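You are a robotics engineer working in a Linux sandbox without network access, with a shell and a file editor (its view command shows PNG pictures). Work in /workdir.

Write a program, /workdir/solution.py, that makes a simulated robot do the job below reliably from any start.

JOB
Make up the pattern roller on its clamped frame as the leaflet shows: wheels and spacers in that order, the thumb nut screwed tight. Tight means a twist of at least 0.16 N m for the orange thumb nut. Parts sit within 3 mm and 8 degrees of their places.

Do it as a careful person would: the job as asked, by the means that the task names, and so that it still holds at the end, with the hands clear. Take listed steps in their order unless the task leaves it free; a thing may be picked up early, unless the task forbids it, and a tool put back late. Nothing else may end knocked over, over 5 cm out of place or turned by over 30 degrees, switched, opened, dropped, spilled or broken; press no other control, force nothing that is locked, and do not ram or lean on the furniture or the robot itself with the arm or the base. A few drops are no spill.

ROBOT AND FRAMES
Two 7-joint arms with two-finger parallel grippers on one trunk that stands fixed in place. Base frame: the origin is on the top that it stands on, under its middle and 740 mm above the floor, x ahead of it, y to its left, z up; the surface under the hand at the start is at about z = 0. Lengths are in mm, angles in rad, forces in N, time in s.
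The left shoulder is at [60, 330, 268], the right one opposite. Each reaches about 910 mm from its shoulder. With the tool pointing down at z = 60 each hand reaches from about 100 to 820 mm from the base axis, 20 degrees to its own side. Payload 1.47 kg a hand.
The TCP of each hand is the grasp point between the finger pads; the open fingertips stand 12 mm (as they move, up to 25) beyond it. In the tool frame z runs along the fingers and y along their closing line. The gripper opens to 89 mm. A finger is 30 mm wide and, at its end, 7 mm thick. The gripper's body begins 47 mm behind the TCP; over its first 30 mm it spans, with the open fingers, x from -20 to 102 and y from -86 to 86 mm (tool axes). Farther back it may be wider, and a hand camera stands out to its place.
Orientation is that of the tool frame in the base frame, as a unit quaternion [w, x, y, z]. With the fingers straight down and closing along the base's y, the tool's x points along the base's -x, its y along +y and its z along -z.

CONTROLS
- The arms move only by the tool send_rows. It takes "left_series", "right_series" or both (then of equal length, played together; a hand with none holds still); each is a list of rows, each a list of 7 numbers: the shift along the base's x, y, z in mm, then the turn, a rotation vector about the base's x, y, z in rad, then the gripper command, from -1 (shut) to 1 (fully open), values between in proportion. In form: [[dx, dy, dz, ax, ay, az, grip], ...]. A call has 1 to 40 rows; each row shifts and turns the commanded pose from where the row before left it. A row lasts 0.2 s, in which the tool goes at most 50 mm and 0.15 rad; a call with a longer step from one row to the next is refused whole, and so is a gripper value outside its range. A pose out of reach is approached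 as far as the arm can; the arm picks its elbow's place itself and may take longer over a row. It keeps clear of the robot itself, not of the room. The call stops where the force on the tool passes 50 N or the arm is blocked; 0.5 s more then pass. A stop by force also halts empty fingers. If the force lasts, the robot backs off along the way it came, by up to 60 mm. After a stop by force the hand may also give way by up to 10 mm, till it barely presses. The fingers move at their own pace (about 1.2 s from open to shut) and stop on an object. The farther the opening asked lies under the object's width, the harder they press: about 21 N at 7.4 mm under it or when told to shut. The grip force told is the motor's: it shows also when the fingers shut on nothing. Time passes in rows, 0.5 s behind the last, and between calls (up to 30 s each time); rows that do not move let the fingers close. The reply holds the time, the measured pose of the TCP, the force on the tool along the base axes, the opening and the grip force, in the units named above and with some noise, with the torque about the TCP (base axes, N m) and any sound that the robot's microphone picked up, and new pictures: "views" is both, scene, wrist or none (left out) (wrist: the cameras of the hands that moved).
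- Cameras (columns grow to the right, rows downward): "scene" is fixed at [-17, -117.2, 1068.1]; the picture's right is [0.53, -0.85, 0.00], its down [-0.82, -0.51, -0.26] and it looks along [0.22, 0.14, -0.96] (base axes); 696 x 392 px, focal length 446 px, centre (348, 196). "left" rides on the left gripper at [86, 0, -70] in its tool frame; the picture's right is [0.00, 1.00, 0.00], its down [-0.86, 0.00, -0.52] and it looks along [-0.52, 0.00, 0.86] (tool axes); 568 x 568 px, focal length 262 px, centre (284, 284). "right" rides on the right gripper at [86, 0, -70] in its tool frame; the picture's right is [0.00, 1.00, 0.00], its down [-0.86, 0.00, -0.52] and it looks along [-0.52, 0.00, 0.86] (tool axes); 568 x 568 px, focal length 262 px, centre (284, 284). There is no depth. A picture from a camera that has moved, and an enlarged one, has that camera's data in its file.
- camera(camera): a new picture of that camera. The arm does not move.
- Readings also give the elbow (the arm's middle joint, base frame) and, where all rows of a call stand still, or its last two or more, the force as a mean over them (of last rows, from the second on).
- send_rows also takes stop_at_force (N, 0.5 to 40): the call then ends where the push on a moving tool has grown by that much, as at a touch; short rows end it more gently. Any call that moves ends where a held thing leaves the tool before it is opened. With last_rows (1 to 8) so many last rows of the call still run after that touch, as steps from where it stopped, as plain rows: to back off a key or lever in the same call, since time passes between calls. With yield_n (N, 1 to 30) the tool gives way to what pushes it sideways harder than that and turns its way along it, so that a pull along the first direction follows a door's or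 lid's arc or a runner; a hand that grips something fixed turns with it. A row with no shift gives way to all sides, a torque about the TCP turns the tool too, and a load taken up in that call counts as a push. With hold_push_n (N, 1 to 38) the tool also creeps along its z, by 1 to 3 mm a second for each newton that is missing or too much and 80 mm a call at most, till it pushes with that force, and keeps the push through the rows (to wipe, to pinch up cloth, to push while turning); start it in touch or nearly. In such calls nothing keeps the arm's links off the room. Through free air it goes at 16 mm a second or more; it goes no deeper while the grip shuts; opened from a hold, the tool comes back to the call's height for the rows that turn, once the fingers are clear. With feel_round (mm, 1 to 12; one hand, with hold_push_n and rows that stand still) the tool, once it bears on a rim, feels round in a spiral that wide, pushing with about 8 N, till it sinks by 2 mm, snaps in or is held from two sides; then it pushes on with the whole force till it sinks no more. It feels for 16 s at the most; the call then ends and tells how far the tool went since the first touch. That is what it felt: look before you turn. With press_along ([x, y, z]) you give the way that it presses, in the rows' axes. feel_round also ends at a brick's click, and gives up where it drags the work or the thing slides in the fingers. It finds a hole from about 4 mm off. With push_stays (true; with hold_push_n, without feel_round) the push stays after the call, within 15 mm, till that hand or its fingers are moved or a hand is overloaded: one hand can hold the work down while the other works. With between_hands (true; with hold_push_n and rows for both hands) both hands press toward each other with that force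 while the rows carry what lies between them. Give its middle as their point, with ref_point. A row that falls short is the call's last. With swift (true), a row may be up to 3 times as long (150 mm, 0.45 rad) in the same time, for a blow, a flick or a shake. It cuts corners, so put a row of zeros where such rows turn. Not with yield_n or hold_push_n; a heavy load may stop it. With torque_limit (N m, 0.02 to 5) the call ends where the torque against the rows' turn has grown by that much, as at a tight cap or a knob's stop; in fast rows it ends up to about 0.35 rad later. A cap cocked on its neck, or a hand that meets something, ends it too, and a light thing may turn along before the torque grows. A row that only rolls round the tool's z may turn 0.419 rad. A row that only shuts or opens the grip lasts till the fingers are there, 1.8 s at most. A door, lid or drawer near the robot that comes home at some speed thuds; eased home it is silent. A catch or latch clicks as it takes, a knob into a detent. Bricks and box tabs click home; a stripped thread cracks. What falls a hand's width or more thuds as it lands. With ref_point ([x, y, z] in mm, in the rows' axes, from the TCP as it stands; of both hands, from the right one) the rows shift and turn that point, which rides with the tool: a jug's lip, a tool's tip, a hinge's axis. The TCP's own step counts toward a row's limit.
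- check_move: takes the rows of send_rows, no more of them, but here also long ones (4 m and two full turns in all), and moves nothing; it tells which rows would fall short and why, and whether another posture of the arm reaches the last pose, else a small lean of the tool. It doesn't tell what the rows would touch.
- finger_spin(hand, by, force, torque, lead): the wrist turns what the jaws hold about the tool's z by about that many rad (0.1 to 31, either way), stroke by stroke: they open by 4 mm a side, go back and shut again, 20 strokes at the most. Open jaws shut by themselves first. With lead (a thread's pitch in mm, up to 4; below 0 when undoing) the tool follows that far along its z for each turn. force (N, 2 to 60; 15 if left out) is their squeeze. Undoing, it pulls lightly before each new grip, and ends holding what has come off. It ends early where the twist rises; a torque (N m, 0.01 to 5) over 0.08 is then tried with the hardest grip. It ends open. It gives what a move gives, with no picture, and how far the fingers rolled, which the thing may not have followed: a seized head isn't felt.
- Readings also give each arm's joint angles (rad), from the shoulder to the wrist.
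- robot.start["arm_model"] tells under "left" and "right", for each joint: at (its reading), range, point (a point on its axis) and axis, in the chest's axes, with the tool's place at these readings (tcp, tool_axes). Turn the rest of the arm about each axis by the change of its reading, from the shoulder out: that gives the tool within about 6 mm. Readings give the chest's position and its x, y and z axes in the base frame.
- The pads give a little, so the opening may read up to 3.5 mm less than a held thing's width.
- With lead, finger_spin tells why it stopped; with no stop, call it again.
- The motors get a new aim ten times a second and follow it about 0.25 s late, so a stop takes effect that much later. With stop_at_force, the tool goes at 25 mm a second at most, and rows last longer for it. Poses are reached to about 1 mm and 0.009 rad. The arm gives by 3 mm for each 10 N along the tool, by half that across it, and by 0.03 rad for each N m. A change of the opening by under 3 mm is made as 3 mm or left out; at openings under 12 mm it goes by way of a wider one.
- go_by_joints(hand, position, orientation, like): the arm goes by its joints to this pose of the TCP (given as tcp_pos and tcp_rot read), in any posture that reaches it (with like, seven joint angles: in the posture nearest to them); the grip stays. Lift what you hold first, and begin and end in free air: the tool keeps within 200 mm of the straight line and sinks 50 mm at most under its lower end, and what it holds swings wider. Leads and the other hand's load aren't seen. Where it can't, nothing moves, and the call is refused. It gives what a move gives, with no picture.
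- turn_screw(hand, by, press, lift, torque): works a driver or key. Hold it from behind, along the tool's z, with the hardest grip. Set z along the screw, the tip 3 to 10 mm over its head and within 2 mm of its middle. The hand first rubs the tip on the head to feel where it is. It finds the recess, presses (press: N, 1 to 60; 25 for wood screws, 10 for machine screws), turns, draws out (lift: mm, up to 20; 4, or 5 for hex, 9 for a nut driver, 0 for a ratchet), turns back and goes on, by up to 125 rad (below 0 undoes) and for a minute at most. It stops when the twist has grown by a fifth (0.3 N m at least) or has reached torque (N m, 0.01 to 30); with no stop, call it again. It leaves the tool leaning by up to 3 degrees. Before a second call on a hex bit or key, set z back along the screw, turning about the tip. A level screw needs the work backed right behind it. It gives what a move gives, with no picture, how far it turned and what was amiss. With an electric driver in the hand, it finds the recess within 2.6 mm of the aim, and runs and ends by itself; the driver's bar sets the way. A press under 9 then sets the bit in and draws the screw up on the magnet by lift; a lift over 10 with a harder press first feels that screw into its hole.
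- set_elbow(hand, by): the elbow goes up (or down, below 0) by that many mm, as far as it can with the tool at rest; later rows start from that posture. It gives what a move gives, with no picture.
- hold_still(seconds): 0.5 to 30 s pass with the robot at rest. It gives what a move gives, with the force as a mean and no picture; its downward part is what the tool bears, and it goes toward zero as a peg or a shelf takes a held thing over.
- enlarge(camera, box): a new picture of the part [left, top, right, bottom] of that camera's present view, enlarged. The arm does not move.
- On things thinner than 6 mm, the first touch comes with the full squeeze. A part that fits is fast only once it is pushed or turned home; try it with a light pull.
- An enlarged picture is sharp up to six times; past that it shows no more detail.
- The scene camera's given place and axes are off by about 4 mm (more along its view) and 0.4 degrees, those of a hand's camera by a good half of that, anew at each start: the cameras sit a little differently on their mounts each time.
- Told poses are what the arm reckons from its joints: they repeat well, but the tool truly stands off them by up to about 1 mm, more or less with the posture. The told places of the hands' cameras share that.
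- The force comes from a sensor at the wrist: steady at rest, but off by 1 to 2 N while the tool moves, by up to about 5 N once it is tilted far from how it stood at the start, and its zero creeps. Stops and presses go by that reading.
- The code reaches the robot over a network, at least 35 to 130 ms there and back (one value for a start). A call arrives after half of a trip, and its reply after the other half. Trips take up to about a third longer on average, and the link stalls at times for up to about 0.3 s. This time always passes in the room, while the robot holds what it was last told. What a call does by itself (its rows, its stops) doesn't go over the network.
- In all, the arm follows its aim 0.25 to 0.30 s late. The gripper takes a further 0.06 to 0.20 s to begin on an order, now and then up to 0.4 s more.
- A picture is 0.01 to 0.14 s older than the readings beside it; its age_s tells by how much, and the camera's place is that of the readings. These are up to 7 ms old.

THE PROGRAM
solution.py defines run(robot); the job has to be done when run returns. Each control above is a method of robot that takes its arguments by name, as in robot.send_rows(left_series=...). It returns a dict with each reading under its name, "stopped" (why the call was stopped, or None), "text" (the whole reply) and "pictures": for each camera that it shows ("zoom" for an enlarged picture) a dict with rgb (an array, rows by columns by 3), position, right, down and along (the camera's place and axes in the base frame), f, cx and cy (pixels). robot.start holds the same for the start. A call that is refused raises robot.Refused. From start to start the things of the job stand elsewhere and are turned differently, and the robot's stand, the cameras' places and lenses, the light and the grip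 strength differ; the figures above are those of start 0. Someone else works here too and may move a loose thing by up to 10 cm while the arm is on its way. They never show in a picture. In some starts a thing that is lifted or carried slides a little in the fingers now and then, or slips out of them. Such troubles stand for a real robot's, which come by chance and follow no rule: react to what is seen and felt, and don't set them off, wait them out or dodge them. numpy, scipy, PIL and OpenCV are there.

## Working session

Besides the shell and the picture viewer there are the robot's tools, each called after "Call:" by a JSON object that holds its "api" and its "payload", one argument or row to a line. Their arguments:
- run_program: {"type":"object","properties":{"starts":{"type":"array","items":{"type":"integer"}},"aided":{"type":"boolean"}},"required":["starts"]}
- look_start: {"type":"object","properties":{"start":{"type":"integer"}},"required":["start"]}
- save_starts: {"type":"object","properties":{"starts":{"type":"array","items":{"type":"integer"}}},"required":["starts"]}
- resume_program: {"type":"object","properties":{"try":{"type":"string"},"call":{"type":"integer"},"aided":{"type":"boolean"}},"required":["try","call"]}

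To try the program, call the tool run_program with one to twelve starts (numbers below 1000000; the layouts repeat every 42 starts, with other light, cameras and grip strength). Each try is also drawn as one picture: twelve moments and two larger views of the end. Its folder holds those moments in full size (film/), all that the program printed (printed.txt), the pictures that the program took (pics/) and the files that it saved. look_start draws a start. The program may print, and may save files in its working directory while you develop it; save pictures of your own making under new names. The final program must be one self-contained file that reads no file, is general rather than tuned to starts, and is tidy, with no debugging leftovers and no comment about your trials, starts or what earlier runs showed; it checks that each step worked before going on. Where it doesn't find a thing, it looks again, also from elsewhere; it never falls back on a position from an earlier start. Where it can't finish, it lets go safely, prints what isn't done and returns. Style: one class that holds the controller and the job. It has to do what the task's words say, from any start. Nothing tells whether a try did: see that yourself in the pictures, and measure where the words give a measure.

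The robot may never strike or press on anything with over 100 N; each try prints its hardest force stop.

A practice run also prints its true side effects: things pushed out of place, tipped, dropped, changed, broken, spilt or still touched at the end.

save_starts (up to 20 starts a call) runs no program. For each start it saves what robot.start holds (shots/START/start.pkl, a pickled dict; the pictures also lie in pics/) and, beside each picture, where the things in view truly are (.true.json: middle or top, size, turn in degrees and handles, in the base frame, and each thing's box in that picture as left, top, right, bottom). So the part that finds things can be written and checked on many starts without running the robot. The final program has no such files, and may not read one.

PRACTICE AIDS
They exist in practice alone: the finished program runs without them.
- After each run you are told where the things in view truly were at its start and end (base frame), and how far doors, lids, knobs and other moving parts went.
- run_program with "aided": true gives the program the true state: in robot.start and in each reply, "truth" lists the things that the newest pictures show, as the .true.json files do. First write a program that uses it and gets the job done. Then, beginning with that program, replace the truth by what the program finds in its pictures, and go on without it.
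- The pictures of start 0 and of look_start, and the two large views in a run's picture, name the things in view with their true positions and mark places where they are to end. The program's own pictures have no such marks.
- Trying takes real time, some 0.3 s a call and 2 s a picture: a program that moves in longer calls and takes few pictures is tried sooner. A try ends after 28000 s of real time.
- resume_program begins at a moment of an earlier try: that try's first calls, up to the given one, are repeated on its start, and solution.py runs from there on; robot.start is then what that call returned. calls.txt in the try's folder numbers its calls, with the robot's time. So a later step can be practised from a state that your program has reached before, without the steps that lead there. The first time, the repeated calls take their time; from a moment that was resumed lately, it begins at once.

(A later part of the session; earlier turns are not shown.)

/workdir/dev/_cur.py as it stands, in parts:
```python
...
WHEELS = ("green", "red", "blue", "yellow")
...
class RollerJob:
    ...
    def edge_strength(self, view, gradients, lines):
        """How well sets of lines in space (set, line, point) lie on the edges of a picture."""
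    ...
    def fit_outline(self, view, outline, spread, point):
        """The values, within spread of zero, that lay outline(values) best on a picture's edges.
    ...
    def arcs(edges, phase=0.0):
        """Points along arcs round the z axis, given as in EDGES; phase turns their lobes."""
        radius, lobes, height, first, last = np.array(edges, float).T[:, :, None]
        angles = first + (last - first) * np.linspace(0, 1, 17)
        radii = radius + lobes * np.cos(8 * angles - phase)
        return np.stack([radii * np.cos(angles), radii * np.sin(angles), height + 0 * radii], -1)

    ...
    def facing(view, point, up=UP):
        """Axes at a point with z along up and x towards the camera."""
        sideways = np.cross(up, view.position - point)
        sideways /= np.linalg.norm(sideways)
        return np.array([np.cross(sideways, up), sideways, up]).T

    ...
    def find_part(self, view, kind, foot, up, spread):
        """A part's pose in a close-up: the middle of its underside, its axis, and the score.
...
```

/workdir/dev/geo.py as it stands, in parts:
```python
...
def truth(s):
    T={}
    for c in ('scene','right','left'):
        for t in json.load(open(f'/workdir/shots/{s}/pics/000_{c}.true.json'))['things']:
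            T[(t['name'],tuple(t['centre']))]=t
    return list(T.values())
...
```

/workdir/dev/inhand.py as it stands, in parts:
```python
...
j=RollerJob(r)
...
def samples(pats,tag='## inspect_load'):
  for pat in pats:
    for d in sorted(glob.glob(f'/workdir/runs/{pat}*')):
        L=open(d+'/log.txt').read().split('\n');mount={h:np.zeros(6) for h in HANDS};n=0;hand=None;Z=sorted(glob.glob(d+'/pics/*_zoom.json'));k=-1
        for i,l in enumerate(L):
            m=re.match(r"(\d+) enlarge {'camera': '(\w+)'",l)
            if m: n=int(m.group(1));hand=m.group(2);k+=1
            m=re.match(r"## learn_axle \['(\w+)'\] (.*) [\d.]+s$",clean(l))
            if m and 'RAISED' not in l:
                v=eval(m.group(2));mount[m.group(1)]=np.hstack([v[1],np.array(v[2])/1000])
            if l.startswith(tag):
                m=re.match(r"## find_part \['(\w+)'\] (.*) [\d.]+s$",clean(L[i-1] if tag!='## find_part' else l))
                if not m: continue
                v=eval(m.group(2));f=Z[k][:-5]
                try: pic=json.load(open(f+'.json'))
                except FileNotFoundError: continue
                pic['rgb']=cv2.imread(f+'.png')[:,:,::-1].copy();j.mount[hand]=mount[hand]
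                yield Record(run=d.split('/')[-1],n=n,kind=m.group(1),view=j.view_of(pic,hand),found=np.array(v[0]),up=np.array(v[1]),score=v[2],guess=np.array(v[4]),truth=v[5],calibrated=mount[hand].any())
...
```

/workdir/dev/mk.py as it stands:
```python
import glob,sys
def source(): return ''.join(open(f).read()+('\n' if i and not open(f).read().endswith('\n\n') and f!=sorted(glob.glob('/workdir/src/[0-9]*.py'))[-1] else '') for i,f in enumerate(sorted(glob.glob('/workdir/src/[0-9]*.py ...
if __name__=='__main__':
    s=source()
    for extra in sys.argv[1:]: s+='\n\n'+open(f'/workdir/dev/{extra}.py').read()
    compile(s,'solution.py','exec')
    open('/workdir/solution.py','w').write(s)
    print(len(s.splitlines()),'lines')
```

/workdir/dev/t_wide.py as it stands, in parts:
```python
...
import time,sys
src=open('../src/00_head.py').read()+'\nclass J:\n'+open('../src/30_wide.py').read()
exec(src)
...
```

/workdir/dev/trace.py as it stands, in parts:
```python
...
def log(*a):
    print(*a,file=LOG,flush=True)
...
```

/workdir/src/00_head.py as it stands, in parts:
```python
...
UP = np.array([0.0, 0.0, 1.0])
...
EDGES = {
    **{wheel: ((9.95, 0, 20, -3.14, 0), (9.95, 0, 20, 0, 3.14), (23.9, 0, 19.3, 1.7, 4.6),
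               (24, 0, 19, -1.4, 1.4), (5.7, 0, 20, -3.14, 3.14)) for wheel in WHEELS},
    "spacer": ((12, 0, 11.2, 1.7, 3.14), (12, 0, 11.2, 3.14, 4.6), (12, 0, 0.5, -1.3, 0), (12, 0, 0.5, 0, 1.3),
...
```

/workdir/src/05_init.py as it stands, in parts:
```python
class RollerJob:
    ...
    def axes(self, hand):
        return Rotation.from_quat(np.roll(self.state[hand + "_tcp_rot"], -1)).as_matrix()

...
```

View /workdir/view/a.png

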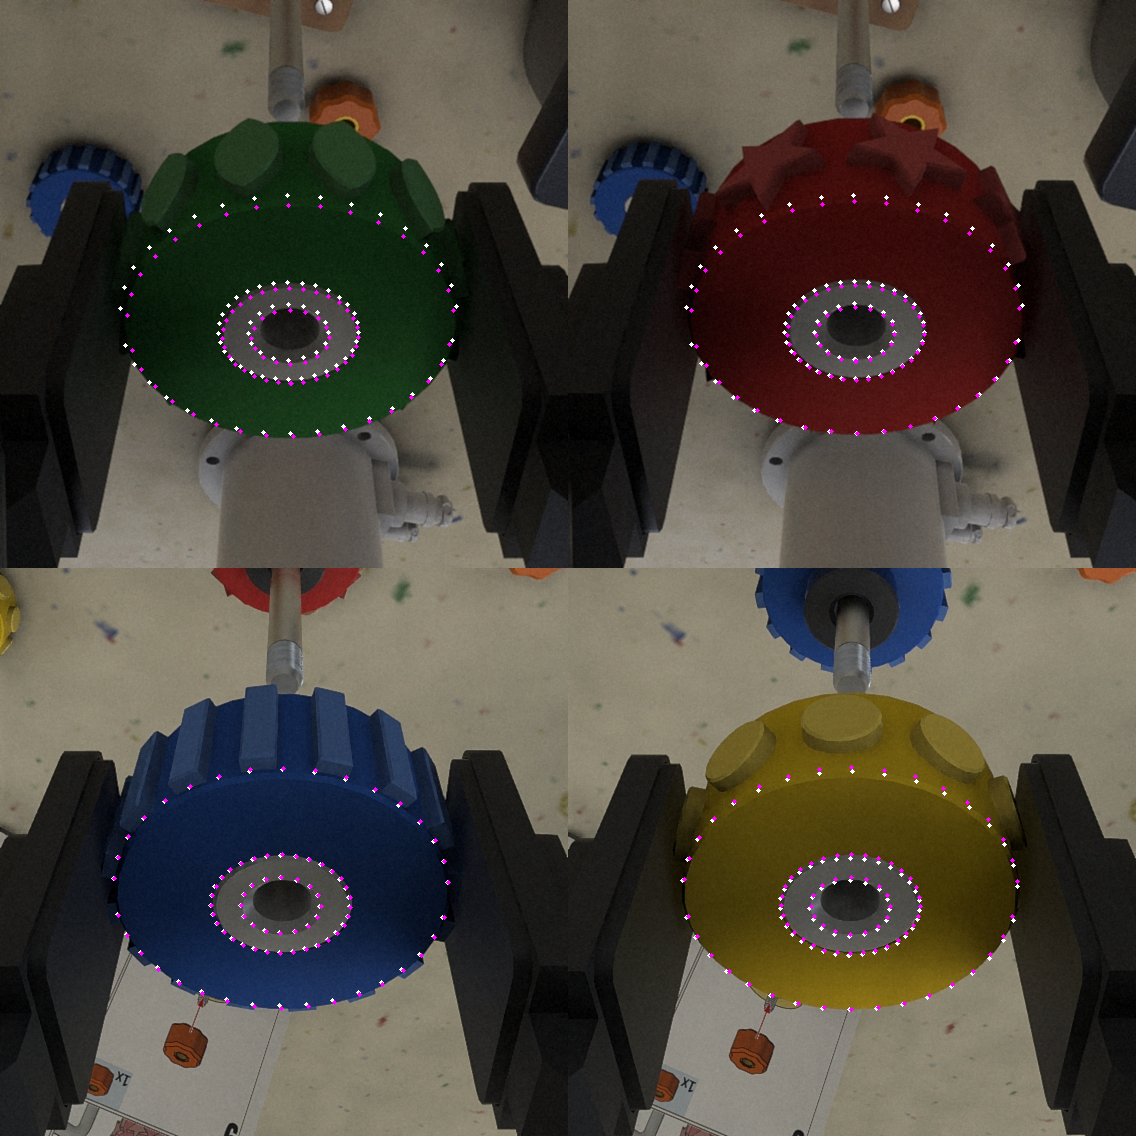

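```bash
cd /workdir; cat > dev/t20.py <<'EOF'
from inhand import *
S=[s for s in samples(['021','023']) if s.kind in WHEELS and s.calibrated and s.truth and s.truth[0][1]==0 and s.guess[2]>190]
S2=[s for s in samples(['021','023'],'## find_part') if s.kind in WHEELS and s.calibrated and s.guess[2]==0 and s.score>.5]
print(len(S),len(S2))
def grads(s):
    scale=s.view.f/np.linalg.norm(s.guess-s.view.position);sigma=max(.2*scale,1)
    sm=cv2.GaussianBlur(np.log(s.view.rgb.astype(np.float32)+12),(0,0),sigma)
    return [cv2.Sobel(sm,-1,*o,scale=sigma/3) for o in((1,0),(0,1))]
for name,SS in(('hand',S),('table',S2)):
  acc={}
  for s in SS:
    g=grads(s);base=s.guess if name=='hand' else s.found;ax=j.facing(s.view,base)
    hub=j.arcs(((9.95,0,20,-3.14,0),(9.95,0,20,0,3.14)))@ax.T+base
    e=s.view.axes[:,:2].T if name=='hand' else np.eye(3)[:2]
    d,_=j.fit_outline(s.view,lambda v:hub+(v@e)[:,None,None],np.array([2.5,2.5]),base);foot=base+d@e
    for key,(a0,a1,R,H) in dict(hubn=(-1.5,1.5,np.arange(9.4,10.6,.1),[20]),hubf=(1.6,4.7,np.arange(9.4,10.6,.1),[20]),near=(-1.2,1.2,np.arange(22.4,24.6,.2),[19,19.5,20]),side=(1.2,1.9,np.arange(22.6,24.8,.2),[19,19.5,20]),far=(2,4.3,np.arange(22.6,24.8,.2),[19,19.5,20]),hole=(-3.14,3.14,np.arange(3.8,6.1,.2),[18,18.5,19,19.5,20]),low=(-.9,.9,np.arange(23,25.2,.2),[0.5])).items():
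        lines=np.array([j.arcs(((r,0,h,a0,a1),))@ax.T+foot for h in H for r in R])
        acc.setdefault(key,[R,H,[]])[2].append(j.edge_strength(s.view,g,lines).reshape(len(H),-1))
  for key,(R,H,A) in acc.items():
    print(name,key,' '.join(f'{r:4.1f}' for r in R))
    for h,row in zip(H,np.mean(A,0)): print('  h',f'{h:5.1f}',' '.join(f'{100*v:4.0f}' for v in row))
EOF
cd dev; python3 t20.py
```

```text
55 68
hand hubn  9.4  9.5  9.6  9.7  9.8  9.9 10.0 10.1 10.2 10.3 10.4 10.5
  h  20.0   61   65   72   77   81   83   83   82   77   70   58   44
hand hubf  9.4  9.5  9.6  9.7  9.8  9.9 10.0 10.1 10.2 10.3 10.4 10.5
  h  20.0   50   64   73   79   83   84   83   82   78   73   68   61
hand near 22.4 22.6 22.8 23.0 23.2 23.4 23.6 23.8 24.0 24.2 24.4 24.6
  h  19.0   34   35   33   30   28   28   27   27   27   24   21   19
  h  19.5   23   31   37   38   34   30   28   29   29   28   26   22
  h  20.0   11   17   27   36   42   38   32   30   29   29   29   27
hand side 22.6 22.8 23.0 23.2 23.4 23.6 23.8 24.0 24.2 24.4 24.6
  h  19.0   15   18   25   35   46   53   55   54   50   42   35
  h  19.5   14   18   29   44   55   59   57   51   45   36   30
  h  20.0   15   23   40   55   61   61   53   44   37   31   28
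hand far 22.6 22.8 23.0 23.2 23.4 23.6 23.8 24.0 24.2 24.4 24.6
  h  19.0    8    8    8    8   10   15   23   35   49   61   69
  h  19.5    8    9   14   22   34   49   63   71   75   74   68
  h  20.0   23   34   49   64   73   77   76   70   60   46   34
hand hole  3.8  4.0  4.2  4.4  4.6  4.8  5.0  5.2  5.4  5.6  5.8  6.0
  h  18.0   39   30   25   22   19   19   21   26   28   27   25   21
  h  18.5   55   54   46   37   37   37   36   32   26   19   13   10
  h  19.0   49   66   79   80   68   47   30   19   13   11   11   11
  h  19.5   45   59   73   75   61   43   32   25   18   14   13   14
  h  20.0   44   39   31   28   34   38   38   35   33   32   30   29
hand low 23.0 23.2 23.4 23.6 23.8 24.0 24.2 24.4 24.6 24.8 25.0
  h   0.5   34   42   48   49   45   39   30   23   19   17   16
table hubn  9.4  9.5  9.6  9.7  9.8  9.9 10.0 10.1 10.2 10.3 10.4 10.5
  h  20.0   67   74   80   84   86   87   87   84   79   71   57   40
table hubf  9.4  9.5  9.6  9.7  9.8  9.9 10.0 10.1 10.2 10.3 10.4 10.5
  h  20.0   60   72   79   84   86   86   86   83   80   76   71   64
table near 22.4 22.6 22.8 23.0 23.2 23.4 23.6 23.8 24.0 24.2 24.4 24.6
  h  19.0   18   31   40   42   38   45   57   59   49   36   29   24
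  h  19.5   12   19   32   44   44   36   47   60   60   47   35   27
  h  20.0    8   12   20   35   47   44   36   49   61   58   45   32
table side 22.6 22.8 23.0 23.2 23.4 23.6 23.8 24.0 24.2 24.4 24.6
  h  19.0    8   12   20   31   42   51   58   60   53   42   32
  h  19.5    9   14   23   37   48   55   61   60   51   38   29
  h  20.0    9   16   27   42   53   58   62   57   46   33   26
table far 22.6 22.8 23.0 23.2 23.4 23.6 23.8 24.0 24.2 24.4 24.6
  h  19.0    7    7    7    8   11   20   39   58   70   75   72
  h  19.5    7    7    9   16   32   53   68   75   75   68   57
  h  20.0    8   14   25   45   64   74   76   72   62   47   29
table hole  3.8  4.0  4.2  4.4  4.6  4.8  5.0  5.2  5.4  5.6  5.8  6.0
  h  18.0   65   62   57   52   50   47   44   38   32   24   15   12
  h  18.5   64   67   69   71   67   59   49   36   24   16   13   13
  h  19.0   56   73   84   86   78   62   45   30   20   17   16   15
  h  19.5   46   73   86   87   79   54   33   31   30   25   22   22
  h  20.0   49   55   70   73   59   45   37   33   35   39   38   32
table low 23.0 23.2 23.4 23.6 23.8 24.0 24.2 24.4 24.6 24.8 25.0
  h   0.5   20   26   33   37   38   36   32   32   34   35   37
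```

```bash
cd /workdir; python3 - <<'EOF'
def sub(f,a,b):
    s=open(f).read(); assert s.count(a)==1,(f,a,s.count(a)); open(f,'w').write(s.replace(a,b))
sub('src/00_head.py','''(23.9, 0, 19.3, 1.7, 4.6),
               (24, 0, 19, -1.4, 1.4), (5.7, 0, 20, -3.14, 3.14)) for wheel in WHEELS},''','''(4.35, 0, 19.25, -3.14, 3.14),
               (23.6, 0, 20, 1.4, 4.9), (23.2, 0, 20, -1.1, 1.1), (23.55, 0, 0.5, -0.9, 0.9)) for wheel in WHEELS},''')
EOF
cat > dev/t21.py <<'EOF'
from inhand import *
out={}
for s in samples(['021','023']):
    if not(s.calibrated and s.truth and s.guess[2]>190) or s.run=='023_start5': continue
    f,u,sc=j.find_part(s.view,s.kind,s.guess,UP,(4,1.5,4,.12));ax=j.facing(s.view,s.guess)
    out.setdefault('wheel' if s.kind in WHEELS else s.kind,[]).append([*((f-s.guess)@ax),100*(u@ax[:,0]),sc,*((s.found-s.guess)@ax),s.score])
for k,v in out.items(): print(k,len(v),'\n',np.mean(v,0).round(2),'\n',np.std(v,0).round(2),np.min(v,0)[4])
EOF
cd dev; python3 t21.py
```

```text
wheel 57 
 [ 0.28  0.04 -0.31  0.13  0.76 -1.75  0.05 -1.38  0.68] 
 [1.   0.43 1.07 0.75 0.04 1.4  0.43 1.12 0.03] 0.6472758667756918
spacer 41 
 [-0.36 -0.    0.36  1.89  0.81 -0.39 -0.01  0.33  0.81] 
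 [1.   0.42 1.51 1.17 0.03 0.99 0.42 1.49 0.03] 0.7295299082552359
nut 13 
 [-0.17  0.09  0.03  1.99  0.73 -0.16  0.09  0.05  0.73] 
 [1.09 0.28 0.7  0.38 0.02 1.1  0.29 0.7  0.02] 0.6945632502944611
```

```bash
cd /workdir; ls; wc -l src/*; cat dev/mk.py; cat src/00_head.py src/05_init.py src/10_model.py
```

```text
dev
pics
runs
shots
solution.py
src
start0
view
   90 src/00_head.py
   54 src/05_init.py
  206 src/10_model.py
  123 src/15_motion.py
  159 src/20_plans.py
  211 src/30_wide.py
   95 src/40_close.py
  146 src/50_survey.py
  332 src/60_job.py
 1416 total
import glob,sys
def source(): return ''.join(open(f).read()+('\n' if i and not open(f).read().endswith('\n\n') and f!=sorted(glob.glob('/workdir/src/[0-9]*.py'))[-1] else '') for i,f in enumerate(sorted(glob.glob('/workdir/src/[0-9]*.py'))))
if __name__=='__main__':
    s=source()
    for extra in sys.argv[1:]: s+='\n\n'+open(f'/workdir/dev/{extra}.py').read()
    compile(s,'solution.py','exec')
    open('/workdir/solution.py','w').write(s)
    print(len(s.splitlines()),'lines')
"""Make up the pattern roller: thread the wheels and spacers on the axle, screw the nut tight.

Lengths are in mm, angles in rad.  Poses are planned in joint space against a model of the
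robot and of what the cameras have found; the last stretch of every approach is a straight,
force-guarded move.
"""
from functools import partial
from types import SimpleNamespace as Record

import cv2
import numpy as np
from scipy.optimize import least_squares, minimize
from scipy.sparse.csgraph import dijkstra
from scipy.spatial.transform import Rotation

HANDS = ("left", "right")
UP = np.array([0.0, 0.0, 1.0])

# The kit.  Parts: outer radius and height.
WHEELS = ("green", "red", "blue", "yellow")
SIZE = {**{wheel: (26.0, 20.0) for wheel in WHEELS}, "spacer": (12.0, 12.0), "nut": (15.5, 16.0)}
COLLAR_TOP, AXLE_TOP, AXLE_RADIUS = 31.0, 162.0, 4.0
THREAD_LENGTH, PITCH = 12.8, 1.25
TIGHT = 0.16
NUT_OPENING = 46.0

# The edges of a part that show from above, as arcs (radius, depth of its eight lobes, height,
# first angle, last angle); the angle 0 faces the camera.
EDGES = {
    **{wheel: ((9.95, 0, 20, -3.14, 0), (9.95, 0, 20, 0, 3.14), (4.35, 0, 19.25, -3.14, 3.14),
               (23.6, 0, 20, 1.4, 4.9), (23.2, 0, 20, -1.1, 1.1), (23.55, 0, 0.5, -0.9, 0.9)) for wheel in WHEELS},
    "spacer": ((12, 0, 11.2, 1.7, 3.14), (12, 0, 11.2, 3.14, 4.6), (12, 0, 0.5, -1.3, 0), (12, 0, 0.5, 0, 1.3),
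               (11.3, 0, 12, -1.5, 1.5), (5.7, 0, 12, -3.14, 3.14)),
    "nut": ((15.25, 0.75, 13.5, 2.0, 4.3), (15.25, 0.75, 0.7, -1.2, 0), (15.25, 0.75, 0.7, 0, 1.2),
            (15.25, 0.75, 13.5, -1.2, 1.2), (13.3, 0.66, 16, -2, 0), (13.3, 0.66, 16, 0, 2)),
}

# The clamped frame, in its own axes (origin under the axle, x towards the handle):
# middle, half sizes, whether it is an upright cylinder.
FRAME_SOLIDS = (
    ((68, 0, 6), (115, 37, 6), False),
    ((148, 0, 58), (12, 28, 59), False),
    ((135, 0, 93), (62, 14, 14), False),
    ((60, 0, 93), (20, 5, 5), False),
    ((44, 0, 55), (6, 5, 42), False),
    ((26, 0, 16), (16, 19, 9), False),
    ((0, 0, 16), (14, 0, 16), True),
    ((0, 0, 81), (4, 0, 81), True),
)

# The leaflet is an A3 sheet that leans back; places on it are (across, up) from the middle
# of its lower edge.  The four large wheel pictures are listed in the order of their steps.
SHEET_WIDTH, SHEET_HEIGHT, SHEET_LEAN = 420.0, 297.0, 0.475
WHEEL_PICTURES = ((-55, 233), (143, 234), (-53, 147), (147, 147))

# The right arm's links as capsules (link, one end, other end, radius); the left arm is its
# mirror image.  Links 0 to 3 are measured from the shoulder, 4 from the elbow, 5 and 6 from
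# the wrist, all with the arm stretched upwards.
ARM_CAPSULES = (
    (0, (0, 0, -250), (0, 0, -100), 46), (0, (-55, 0, -240), (-85, 0, -240), 22),
    (1, (0, 0, -60), (0, 0, 0), 48), (1, (0, 25, 0), (0, 25, 0), 46),
    (2, (0, 80, 0), (0, 75, 130), 45), (2, (0, 35, 140), (0, 0, 150), 47), (2, (0, 0, 190), (0, 0, 190), 47),
    (3, (0, 0, 230), (45, 20, 285), 48), (3, (52, -25, 293), (52, -25, 293), 46),
    (4, (0, -80, 0), (-77, -70, 85), 42), (4, (-77, -35, 85), (-77, 0, 90), 44), (4, (-77, 0, 130), (-77, 0, 170), 43),
    (5, (0, 0, -140), (0, 0, -110), 42), (5, (0, -30, -90), (0, -52, -60), 33), (5, (0, -50, -30), (0, -48, 0), 35),
    (6, (0, -5, 0), (0, 25, 0), 42), (6, (-38, 10, 5), (-38, 10, 5), 42), (6, (-76, 0, -5), (-76, 0, 55), 38),
)
# The hand without its fingers, as spheres (x, y, z, radius) in the tool's axes.
HAND_SPHERES = (
    *((x, y, -57, 10) for x in (-15, 15) for y in (-42, -21, 0, 21, 42)),
    *((0, y, -78, 28) for y in (-26, 0, 26)), (0, -20, -104, 33), (0, 20, -104, 33),
    (0, -10, -132, 38), (0, 10, -132, 38), (0, 0, -165, 39), (0, -42, -164, 11), (0, 42, -164, 11),
    (-42, 0, -99, 25), (91, 0, -81, 21), (68, 0, -101, 7), (52, 0, -111, 7),
)
PALM, FULL_OPENING, FINGER_HALF_WIDTH = 47.0, 89.0, 15.0
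LENS = np.array([86.0, 0.0, -70.0])
PARKED = np.array([0.0, -0.2, 0.0, 0.95, 0.0, 2.3, 0.0])
ROLL = np.eye(7)[6]
LEVERS = np.array([750.0, 750.0, 450.0, 550.0, 250.0, 260.0, 110.0])  # how far each joint moves the hand
RELAY_COST = 2.8  # of setting a part down and taking it again, on the scale of the postures' costs

# The trunk between the arms: middle, half sizes, upright cylinder or not, lean about y.
TRUNK_SOLIDS = (
    ((0, 0, 23), (49, 0, 23), True, 0.0),
    ((0, 0, 65), (42, 0, 22), True, 0.0),
    ((5, 0, 97), (66, 27, 11), False, 0.0),
    ((-77, 0, 105), (34, 0, 19), True, 0.0),
    ((-95, 0, 480), (16, 16, 400), False, -0.24),
    ((-150, 0, 900), (130, 110, 130), False, 0.0),
)


class RollerJob:
    """Controls the robot and does the job."""

    def __init__(self, robot):
        self.robot = robot
        self.state = robot.start
        self.arm = {hand: self.build_arm(hand) for hand in HANDS}
        self.grip = {hand: 1.0 for hand in HANDS}
        self.load = {hand: None for hand in HANDS}
        self.mount = {camera: np.zeros(6) for camera in robot.start["pictures"]}
        self.lens = {hand: self.lens_of(hand) for hand in HANDS}
        self.table_colour = {}
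        self.views = []
        self.frame = self.leaflet = self.table = None
        self.parts = []
        self.stack = []
        self.stations = {}
        self.failures = []
        self.trail = {hand: [] for hand in HANDS}
        self.spots = np.stack(np.meshgrid(np.arange(-200, 1000, 20.0), np.arange(-900, 900, 20.0), 0.0), -1).reshape(-1, 3)
        self.unseen = np.ones(len(self.spots))
        self.rest = {hand: PARKED for hand in HANDS}
        self.random = np.random.default_rng(0)

    # ------------------------------------------------------------------ readings

    def call(self, control, **arguments):
        """Use a control and keep its readings."""
        reply = getattr(self.robot, control)(**arguments)
        if "left_tcp_pos" in reply:
            self.state = reply
        return reply

    def position(self, hand):
        return np.array(self.state[hand + "_tcp_pos"], float)

    def axes(self, hand):
        return Rotation.from_quat(np.roll(self.state[hand + "_tcp_rot"], -1)).as_matrix()

    def posture(self, hand):
        return np.array(self.state[hand + "_joint angles"]) * self.arm[hand].sense

    def opening(self, hand):
        return self.state[hand + "_gripper_width"]

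    @staticmethod
    def partner(hand):
        return HANDS[1 - HANDS.index(hand)]

    def stack_top(self):
        return COLLAR_TOP + sum(SIZE[kind][1] for kind in self.stack)

    # ------------------------------------------------------------------ the robot's model

    def build_arm(self, hand):
        """Link lengths, joint senses and limits from the robot's own description."""
        model = self.robot.start["arm_model"][hand]
        turn, shift, points, axes = Rotation.identity(), np.zeros(3), [], []
        for point, axis, reading in zip(model["point"], model["axis"], model["at"]):
            points.append(turn.apply(point) + shift)
            axes.append(turn.apply(axis))
            turn = turn * Rotation.from_rotvec(-reading * np.array(axis))
            shift = points[-1] - turn.apply(point)
        sense = np.sign(np.sum(axes, 1))
        spheres = [(link, *(np.array(a) + share * np.subtract(b, a)) * (1, sense[0], 1), radius)
                   for link, a, b, radius in ARM_CAPSULES
                   for share in np.linspace(0, 1, 1 + int(np.ceil(np.linalg.norm(np.subtract(b, a)) / radius)))]
        return Record(shoulder=points[0] + self.robot.start["chest position"], upper=points[3] - points[0],
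                      fore=points[4] - points[3], wrist=points[6] - points[4], sense=sense,
                      tool=np.linalg.norm(turn.apply(model["tcp"]) + shift - points[6]),
                      limits=np.sort(np.array(model["range"]) * sense[:, None], 1), spheres=np.array(spheres))

    @staticmethod
    def turned(axis, angles):
        """Rotation matrices about the x (0), y (1) or z axis (2)."""
        angles = np.asarray(angles, float)
        i, j = (axis + 1) % 3, (axis + 2) % 3
        turns = np.zeros(angles.shape + (3, 3))
        turns[..., axis, axis] = 1
        turns[..., i, i] = turns[..., j, j] = np.cos(angles)
        turns[..., j, i], turns[..., i, j] = np.sin(angles), -np.sin(angles)
        return turns

    def pointing(self, heading, tilt=0.0):
        """Tool axes: fingers down, camera side towards heading and raised by tilt."""
        return self.turned(2, heading) @ self.turned(1, -np.asarray(tilt)) @ np.diag([1.0, -1.0, -1.0])

    def links(self, hand, postures):
        """Origins and axes of the links 0 to 6 and of the tool, for rows of joint angles."""
        arm, postures = self.arm[hand], np.atleast_2d(postures)
        axes = [np.broadcast_to(np.eye(3), (len(postures), 3, 3))]
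        for joint in range(7):
            axes.append(axes[-1] @ self.turned(2 - joint % 2, postures[:, joint]))
        axes[7] = axes[7] * (-1, -1, 1)
        shoulder = np.broadcast_to(arm.shoulder, (len(postures), 3))
        elbow = shoulder + axes[3] @ arm.upper
        wrist = elbow + axes[4] @ arm.fore
        tcp = wrist + axes[6] @ arm.wrist + arm.tool * axes[7][:, :, 2]
        return np.stack([shoulder] * 4 + [elbow, wrist, wrist, tcp], 1), np.stack(axes, 1)

    def solve(self, hand, position, axes, swing=0.0, branch=1):
        """Joint angles for tool poses, NaN where there are none.

        swing turns the wrist about the tool away from the arm's plane; branch (1 or -1) is
        the side on which the elbow stands.  All arguments may be arrays of equal length.
        """
        arm = self.arm[hand]
        flange = axes * (-1, -1, 1)
        outward = np.einsum("...ji,...j->...i", flange, (position - arm.shoulder) * (1, 1, 0))
        roll = self.wrapped(np.pi - np.arctan2(outward[..., 1], outward[..., 0]) + swing)
        sixth = flange @ self.turned(2, -roll)
        span = position - arm.tool * axes[..., 2] - sixth @ arm.wrist - arm.shoulder
        upper, fore = np.linalg.norm(arm.upper), np.linalg.norm(arm.fore)
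        with np.errstate(invalid="ignore"):
            elbow = np.arccos((np.sum(span ** 2, -1) - upper ** 2 - fore ** 2) / (2 * upper * fore))
            elbow += np.arctan2(arm.upper[0], arm.upper[2]) - np.arctan2(arm.fore[0], arm.fore[2])
            inner = self.turned(1, -elbow) @ arm.upper + arm.fore
            local = np.einsum("...ji,...j->...i", sixth, span)
            pitch = self.wrapped(np.arctan2(-local[..., 0], local[..., 2]) - branch * np.arccos(
                inner[..., 2] / np.hypot(local[..., 0], local[..., 2])))
        fifth = sixth @ self.turned(1, -pitch)
        local = np.einsum("...ji,...j->...i", fifth, span) * np.sign(inner[..., :1])
        twist = np.arctan2(-local[..., 1], local[..., 0])
        third = fifth @ self.turned(2, -twist) @ self.turned(1, -elbow)
        side = np.where(third[..., 2, 0] > 0, -1.0, 1.0)
        postures = np.stack(np.broadcast_arrays(
            np.arctan2(side * third[..., 1, 2], side * third[..., 0, 2]),
            side * np.arccos(np.clip(third[..., 2, 2], -1, 1)),
            np.arctan2(side * third[..., 2, 1], -side * third[..., 2, 0]), elbow, twist, pitch, roll), -1)
        within = np.all((postures > arm.limits[:, 0] + 0.08) & (postures < arm.limits[:, 1] - 0.08), -1)
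        return np.where(within[..., None], postures, np.nan)

    @staticmethod
    def wrapped(angles):
        return (angles + np.pi) % (2 * np.pi) - np.pi

    @staticmethod
    def finger_reach(opening):
        """How far the fingertips stand beyond the TCP; the linkage draws them in as they open."""
        return np.sqrt(55.0 ** 2 - (opening / 2 - 9.0) ** 2) - 29.9

    def hand_spheres(self, opening, load=None):
        """The hand, its fingers and what they hold as spheres (x, y, z, radius) in the tool's axes."""
        tip, inner = self.finger_reach(opening), opening / 2
        knuckle = np.array([0, 44 + 0.39 * opening, tip - 68 - 0.1 * opening, 10])
        hinge = np.array([0, inner + 9, tip - 44, 12])
        finger = [*((x, inner + 3.5, tip - 3.5, 3.7) for x in (-11.5, -4, 4, 11.5)),
                  *((x, inner + 6.5, tip - depth, 7.5) for x in (-8, 8) for depth in (15, 29)),
                  hinge, (hinge + knuckle) / 2, knuckle]
        held = [] if load is None else [(*load.foot - (0, 0, 8), SIZE[load.kind][0] + 2)]
        return np.vstack([HAND_SPHERES, finger, np.array(finger) * (1, -1, 1, 1), *held])

    def body(self, hand, postures, opening, load=None):
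        """The arm as spheres: middles for each posture, radii and the links they belong to."""
        spheres = np.vstack([self.arm[hand].spheres, np.insert(self.hand_spheres(opening, load), 0, 7, 1)])
        link = spheres[:, 0].astype(int)
        origins, axes = self.links(hand, postures)
        return origins[:, link] + np.einsum("nmij,mj->nmi", axes[:, link], spheres[:, 1:4]), spheres[:, 4], link

    def robot_spheres(self, hands=HANDS):
        """Middles and radii of the spheres of these arms as they stand."""
        bodies = [self.body(hand, self.posture(hand), self.opening(hand), self.load[hand]) for hand in hands]
        return np.vstack([middles[0] for middles, _, _ in bodies]), np.hstack([radii for _, radii, _ in bodies])

    # ------------------------------------------------------------------ the room's model

    def fixtures(self):
        """Trunk, frame, stack and leaflet as solids (middle, axes, half sizes, round, berth)."""
        solids = [(middle, self.turned(1, lean), half, is_round, 3.0) for middle, half, is_round, lean in TRUNK_SOLIDS]
        if self.frame is not None:
            solids += [(self.placed(self.frame, middle), self.turned(2, self.frame[2]), half, is_round, 2.0)
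                       for middle, half, is_round in FRAME_SOLIDS]
            if self.stack:
                half = (self.stack_top() - COLLAR_TOP) / 2
                solids.append(((*self.frame[:2], COLLAR_TOP + half), np.eye(3), (SIZE["red"][0], 0, half), True, 1.0))
        if self.leaflet is not None:
            turn = self.turned(2, self.leaflet[2])
            leaning = turn @ self.turned(0, -SHEET_LEAN)
            solids += [(self.placed(self.leaflet, self.on_sheet((0, SHEET_HEIGHT / 2))) + 20 * leaning[:, 1], leaning,
                        (SHEET_WIDTH / 2, 23, SHEET_HEIGHT / 2), False, 10.0),
                       (self.placed(self.leaflet, (0, 135, 70)), turn, (SHEET_WIDTH / 2 - 10, 58, 70), False, 8.0)]
        return solids

    def pedestals(self):
        """The arms' fixed lower ends, as solids."""
        return [(self.arm[hand].shoulder / (1, 1, 2), np.eye(3), (72, 0, 180), True, 0.0) for hand in HANDS]

    def loose_solids(self, ignore=None):
        """The parts that lie on the table, as solids."""
        return [(part.middle, np.eye(3), (SIZE[part.kind][0], 0, part.middle[2]), True, 2.0)
                for part in self.parts if part is not ignore]

    @staticmethod
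    def distances(points, solids):
        """For each point the least distance to any solid, less that solid's berth."""
        least = np.full(points.shape[:-1], np.inf)
        for middle, axes, half, is_round, berth in solids:
            local = np.abs((points - middle) @ axes)
            if is_round:
                local[..., 0], local[..., 1] = np.hypot(local[..., 0], local[..., 1]), -1e3
            local -= half
            outside = np.sqrt(np.sum(np.maximum(local, 0) ** 2, -1))
            least = np.minimum(least, outside + np.minimum(local.max(-1), 0) - berth)
        return least

    def hand_room(self, paths, axes, opening, solids):
        """The free room round the bare hand at the points of paths, each with its own tool axes."""
        spheres = self.hand_spheres(opening)
        middles = paths[..., None, :] + (spheres[:, :3] @ axes.swapaxes(-1, -2))[..., None, :, :]
        return (self.distances(middles, solids) - spheres[:, 3]).min(-1)

    def clearance(self, hand, postures, opening, solids, load=None, at_work=False, other=None):
        """For each posture the free room round the arm, below zero where it comes too near.

        at_work lets the hand come down to the table; other is the posture of the other arm,
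        if not its present one.
        """
        middles, radii, link = self.body(hand, postures, opening, load)
        moving = link > 1
        points, sizes = middles[:, moving], radii[moving] + np.where(link[moving] < 7, 6.0, 0.0)
        gaps = np.minimum(self.distances(points, solids), points[..., 2] + at_work * 100 * (radii[moving] < 8))
        if self.table is not None:
            local = (points @ self.turned(2, self.table.yaw))[..., :2]
            gaps = np.minimum(gaps, np.minimum(local - self.table.low + 250, self.table.high + (250, 0) - local).min(-1))
        least = (gaps - sizes).min(1)
        partner = self.partner(hand)
        others, other_radii, other_link = self.body(partner, self.posture(partner) if other is None else other, FULL_OPENING)
        other_radii = other_radii + np.where(other_link == 0, 30.0, 15.0)
        least = np.minimum(least, self.gaps(points, radii[moving], others, other_radii).min((1, 2)))
        near, far = link < 6, link > 3
        apart = (link[far][None, :] - link[near][:, None] > 2) | ((link[far] == 7) & (link[near] == 5)[:, None])
        own = self.gaps(middles[:, near], radii[near] + 14 * (link[near] < 4), middles[:, far], radii[far])
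        return np.minimum(least, np.where(apart, own, np.inf).min((1, 2)))

    @staticmethod
    def gaps(middles, radii, other_middles, other_radii):
        """The gaps between the spheres of two sets, posture by posture."""
        squares = (np.sum(middles ** 2, -1)[:, :, None] + np.sum(other_middles ** 2, -1)[:, None, :]
                   - 2 * middles @ other_middles.transpose(0, 2, 1))
        return np.sqrt(np.maximum(squares, 0)) - radii[:, None] - other_radii

    def in_sight(self, view, points, solids, border=8):
        """Which points lie inside a picture with neither a solid nor the robot before them."""
        points = np.atleast_2d(points)
        seen = np.all(np.abs(self.project(view, points) - view.half) < view.half - border, -1)
        rays = points - view.position
        for middle, axes, half, is_round, _ in solids:
            half = np.array((half[0], half[0], half[2]) if is_round else half)
            origin, ways = (view.position - middle) @ axes, rays @ axes + 1e-9
            one, two = (-half - origin) / ways, (half - origin) / ways
            enter, leave = np.minimum(one, two).max(-1), np.maximum(one, two).min(-1)
            seen &= (enter > leave) | (enter > 1) | (leave < 0)
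        middles, radii = view.robot[0] - view.position, view.robot[1]
        lengths = np.linalg.norm(rays, axis=-1, keepdims=True)
        along = rays / lengths @ middles.T
        squares = np.sum(middles ** 2, -1)
        blocked = (squares - along ** 2 < radii ** 2) & (along > 0) & (along < lengths) & (squares > radii ** 2)
        return seen & ~blocked.any(-1)
```

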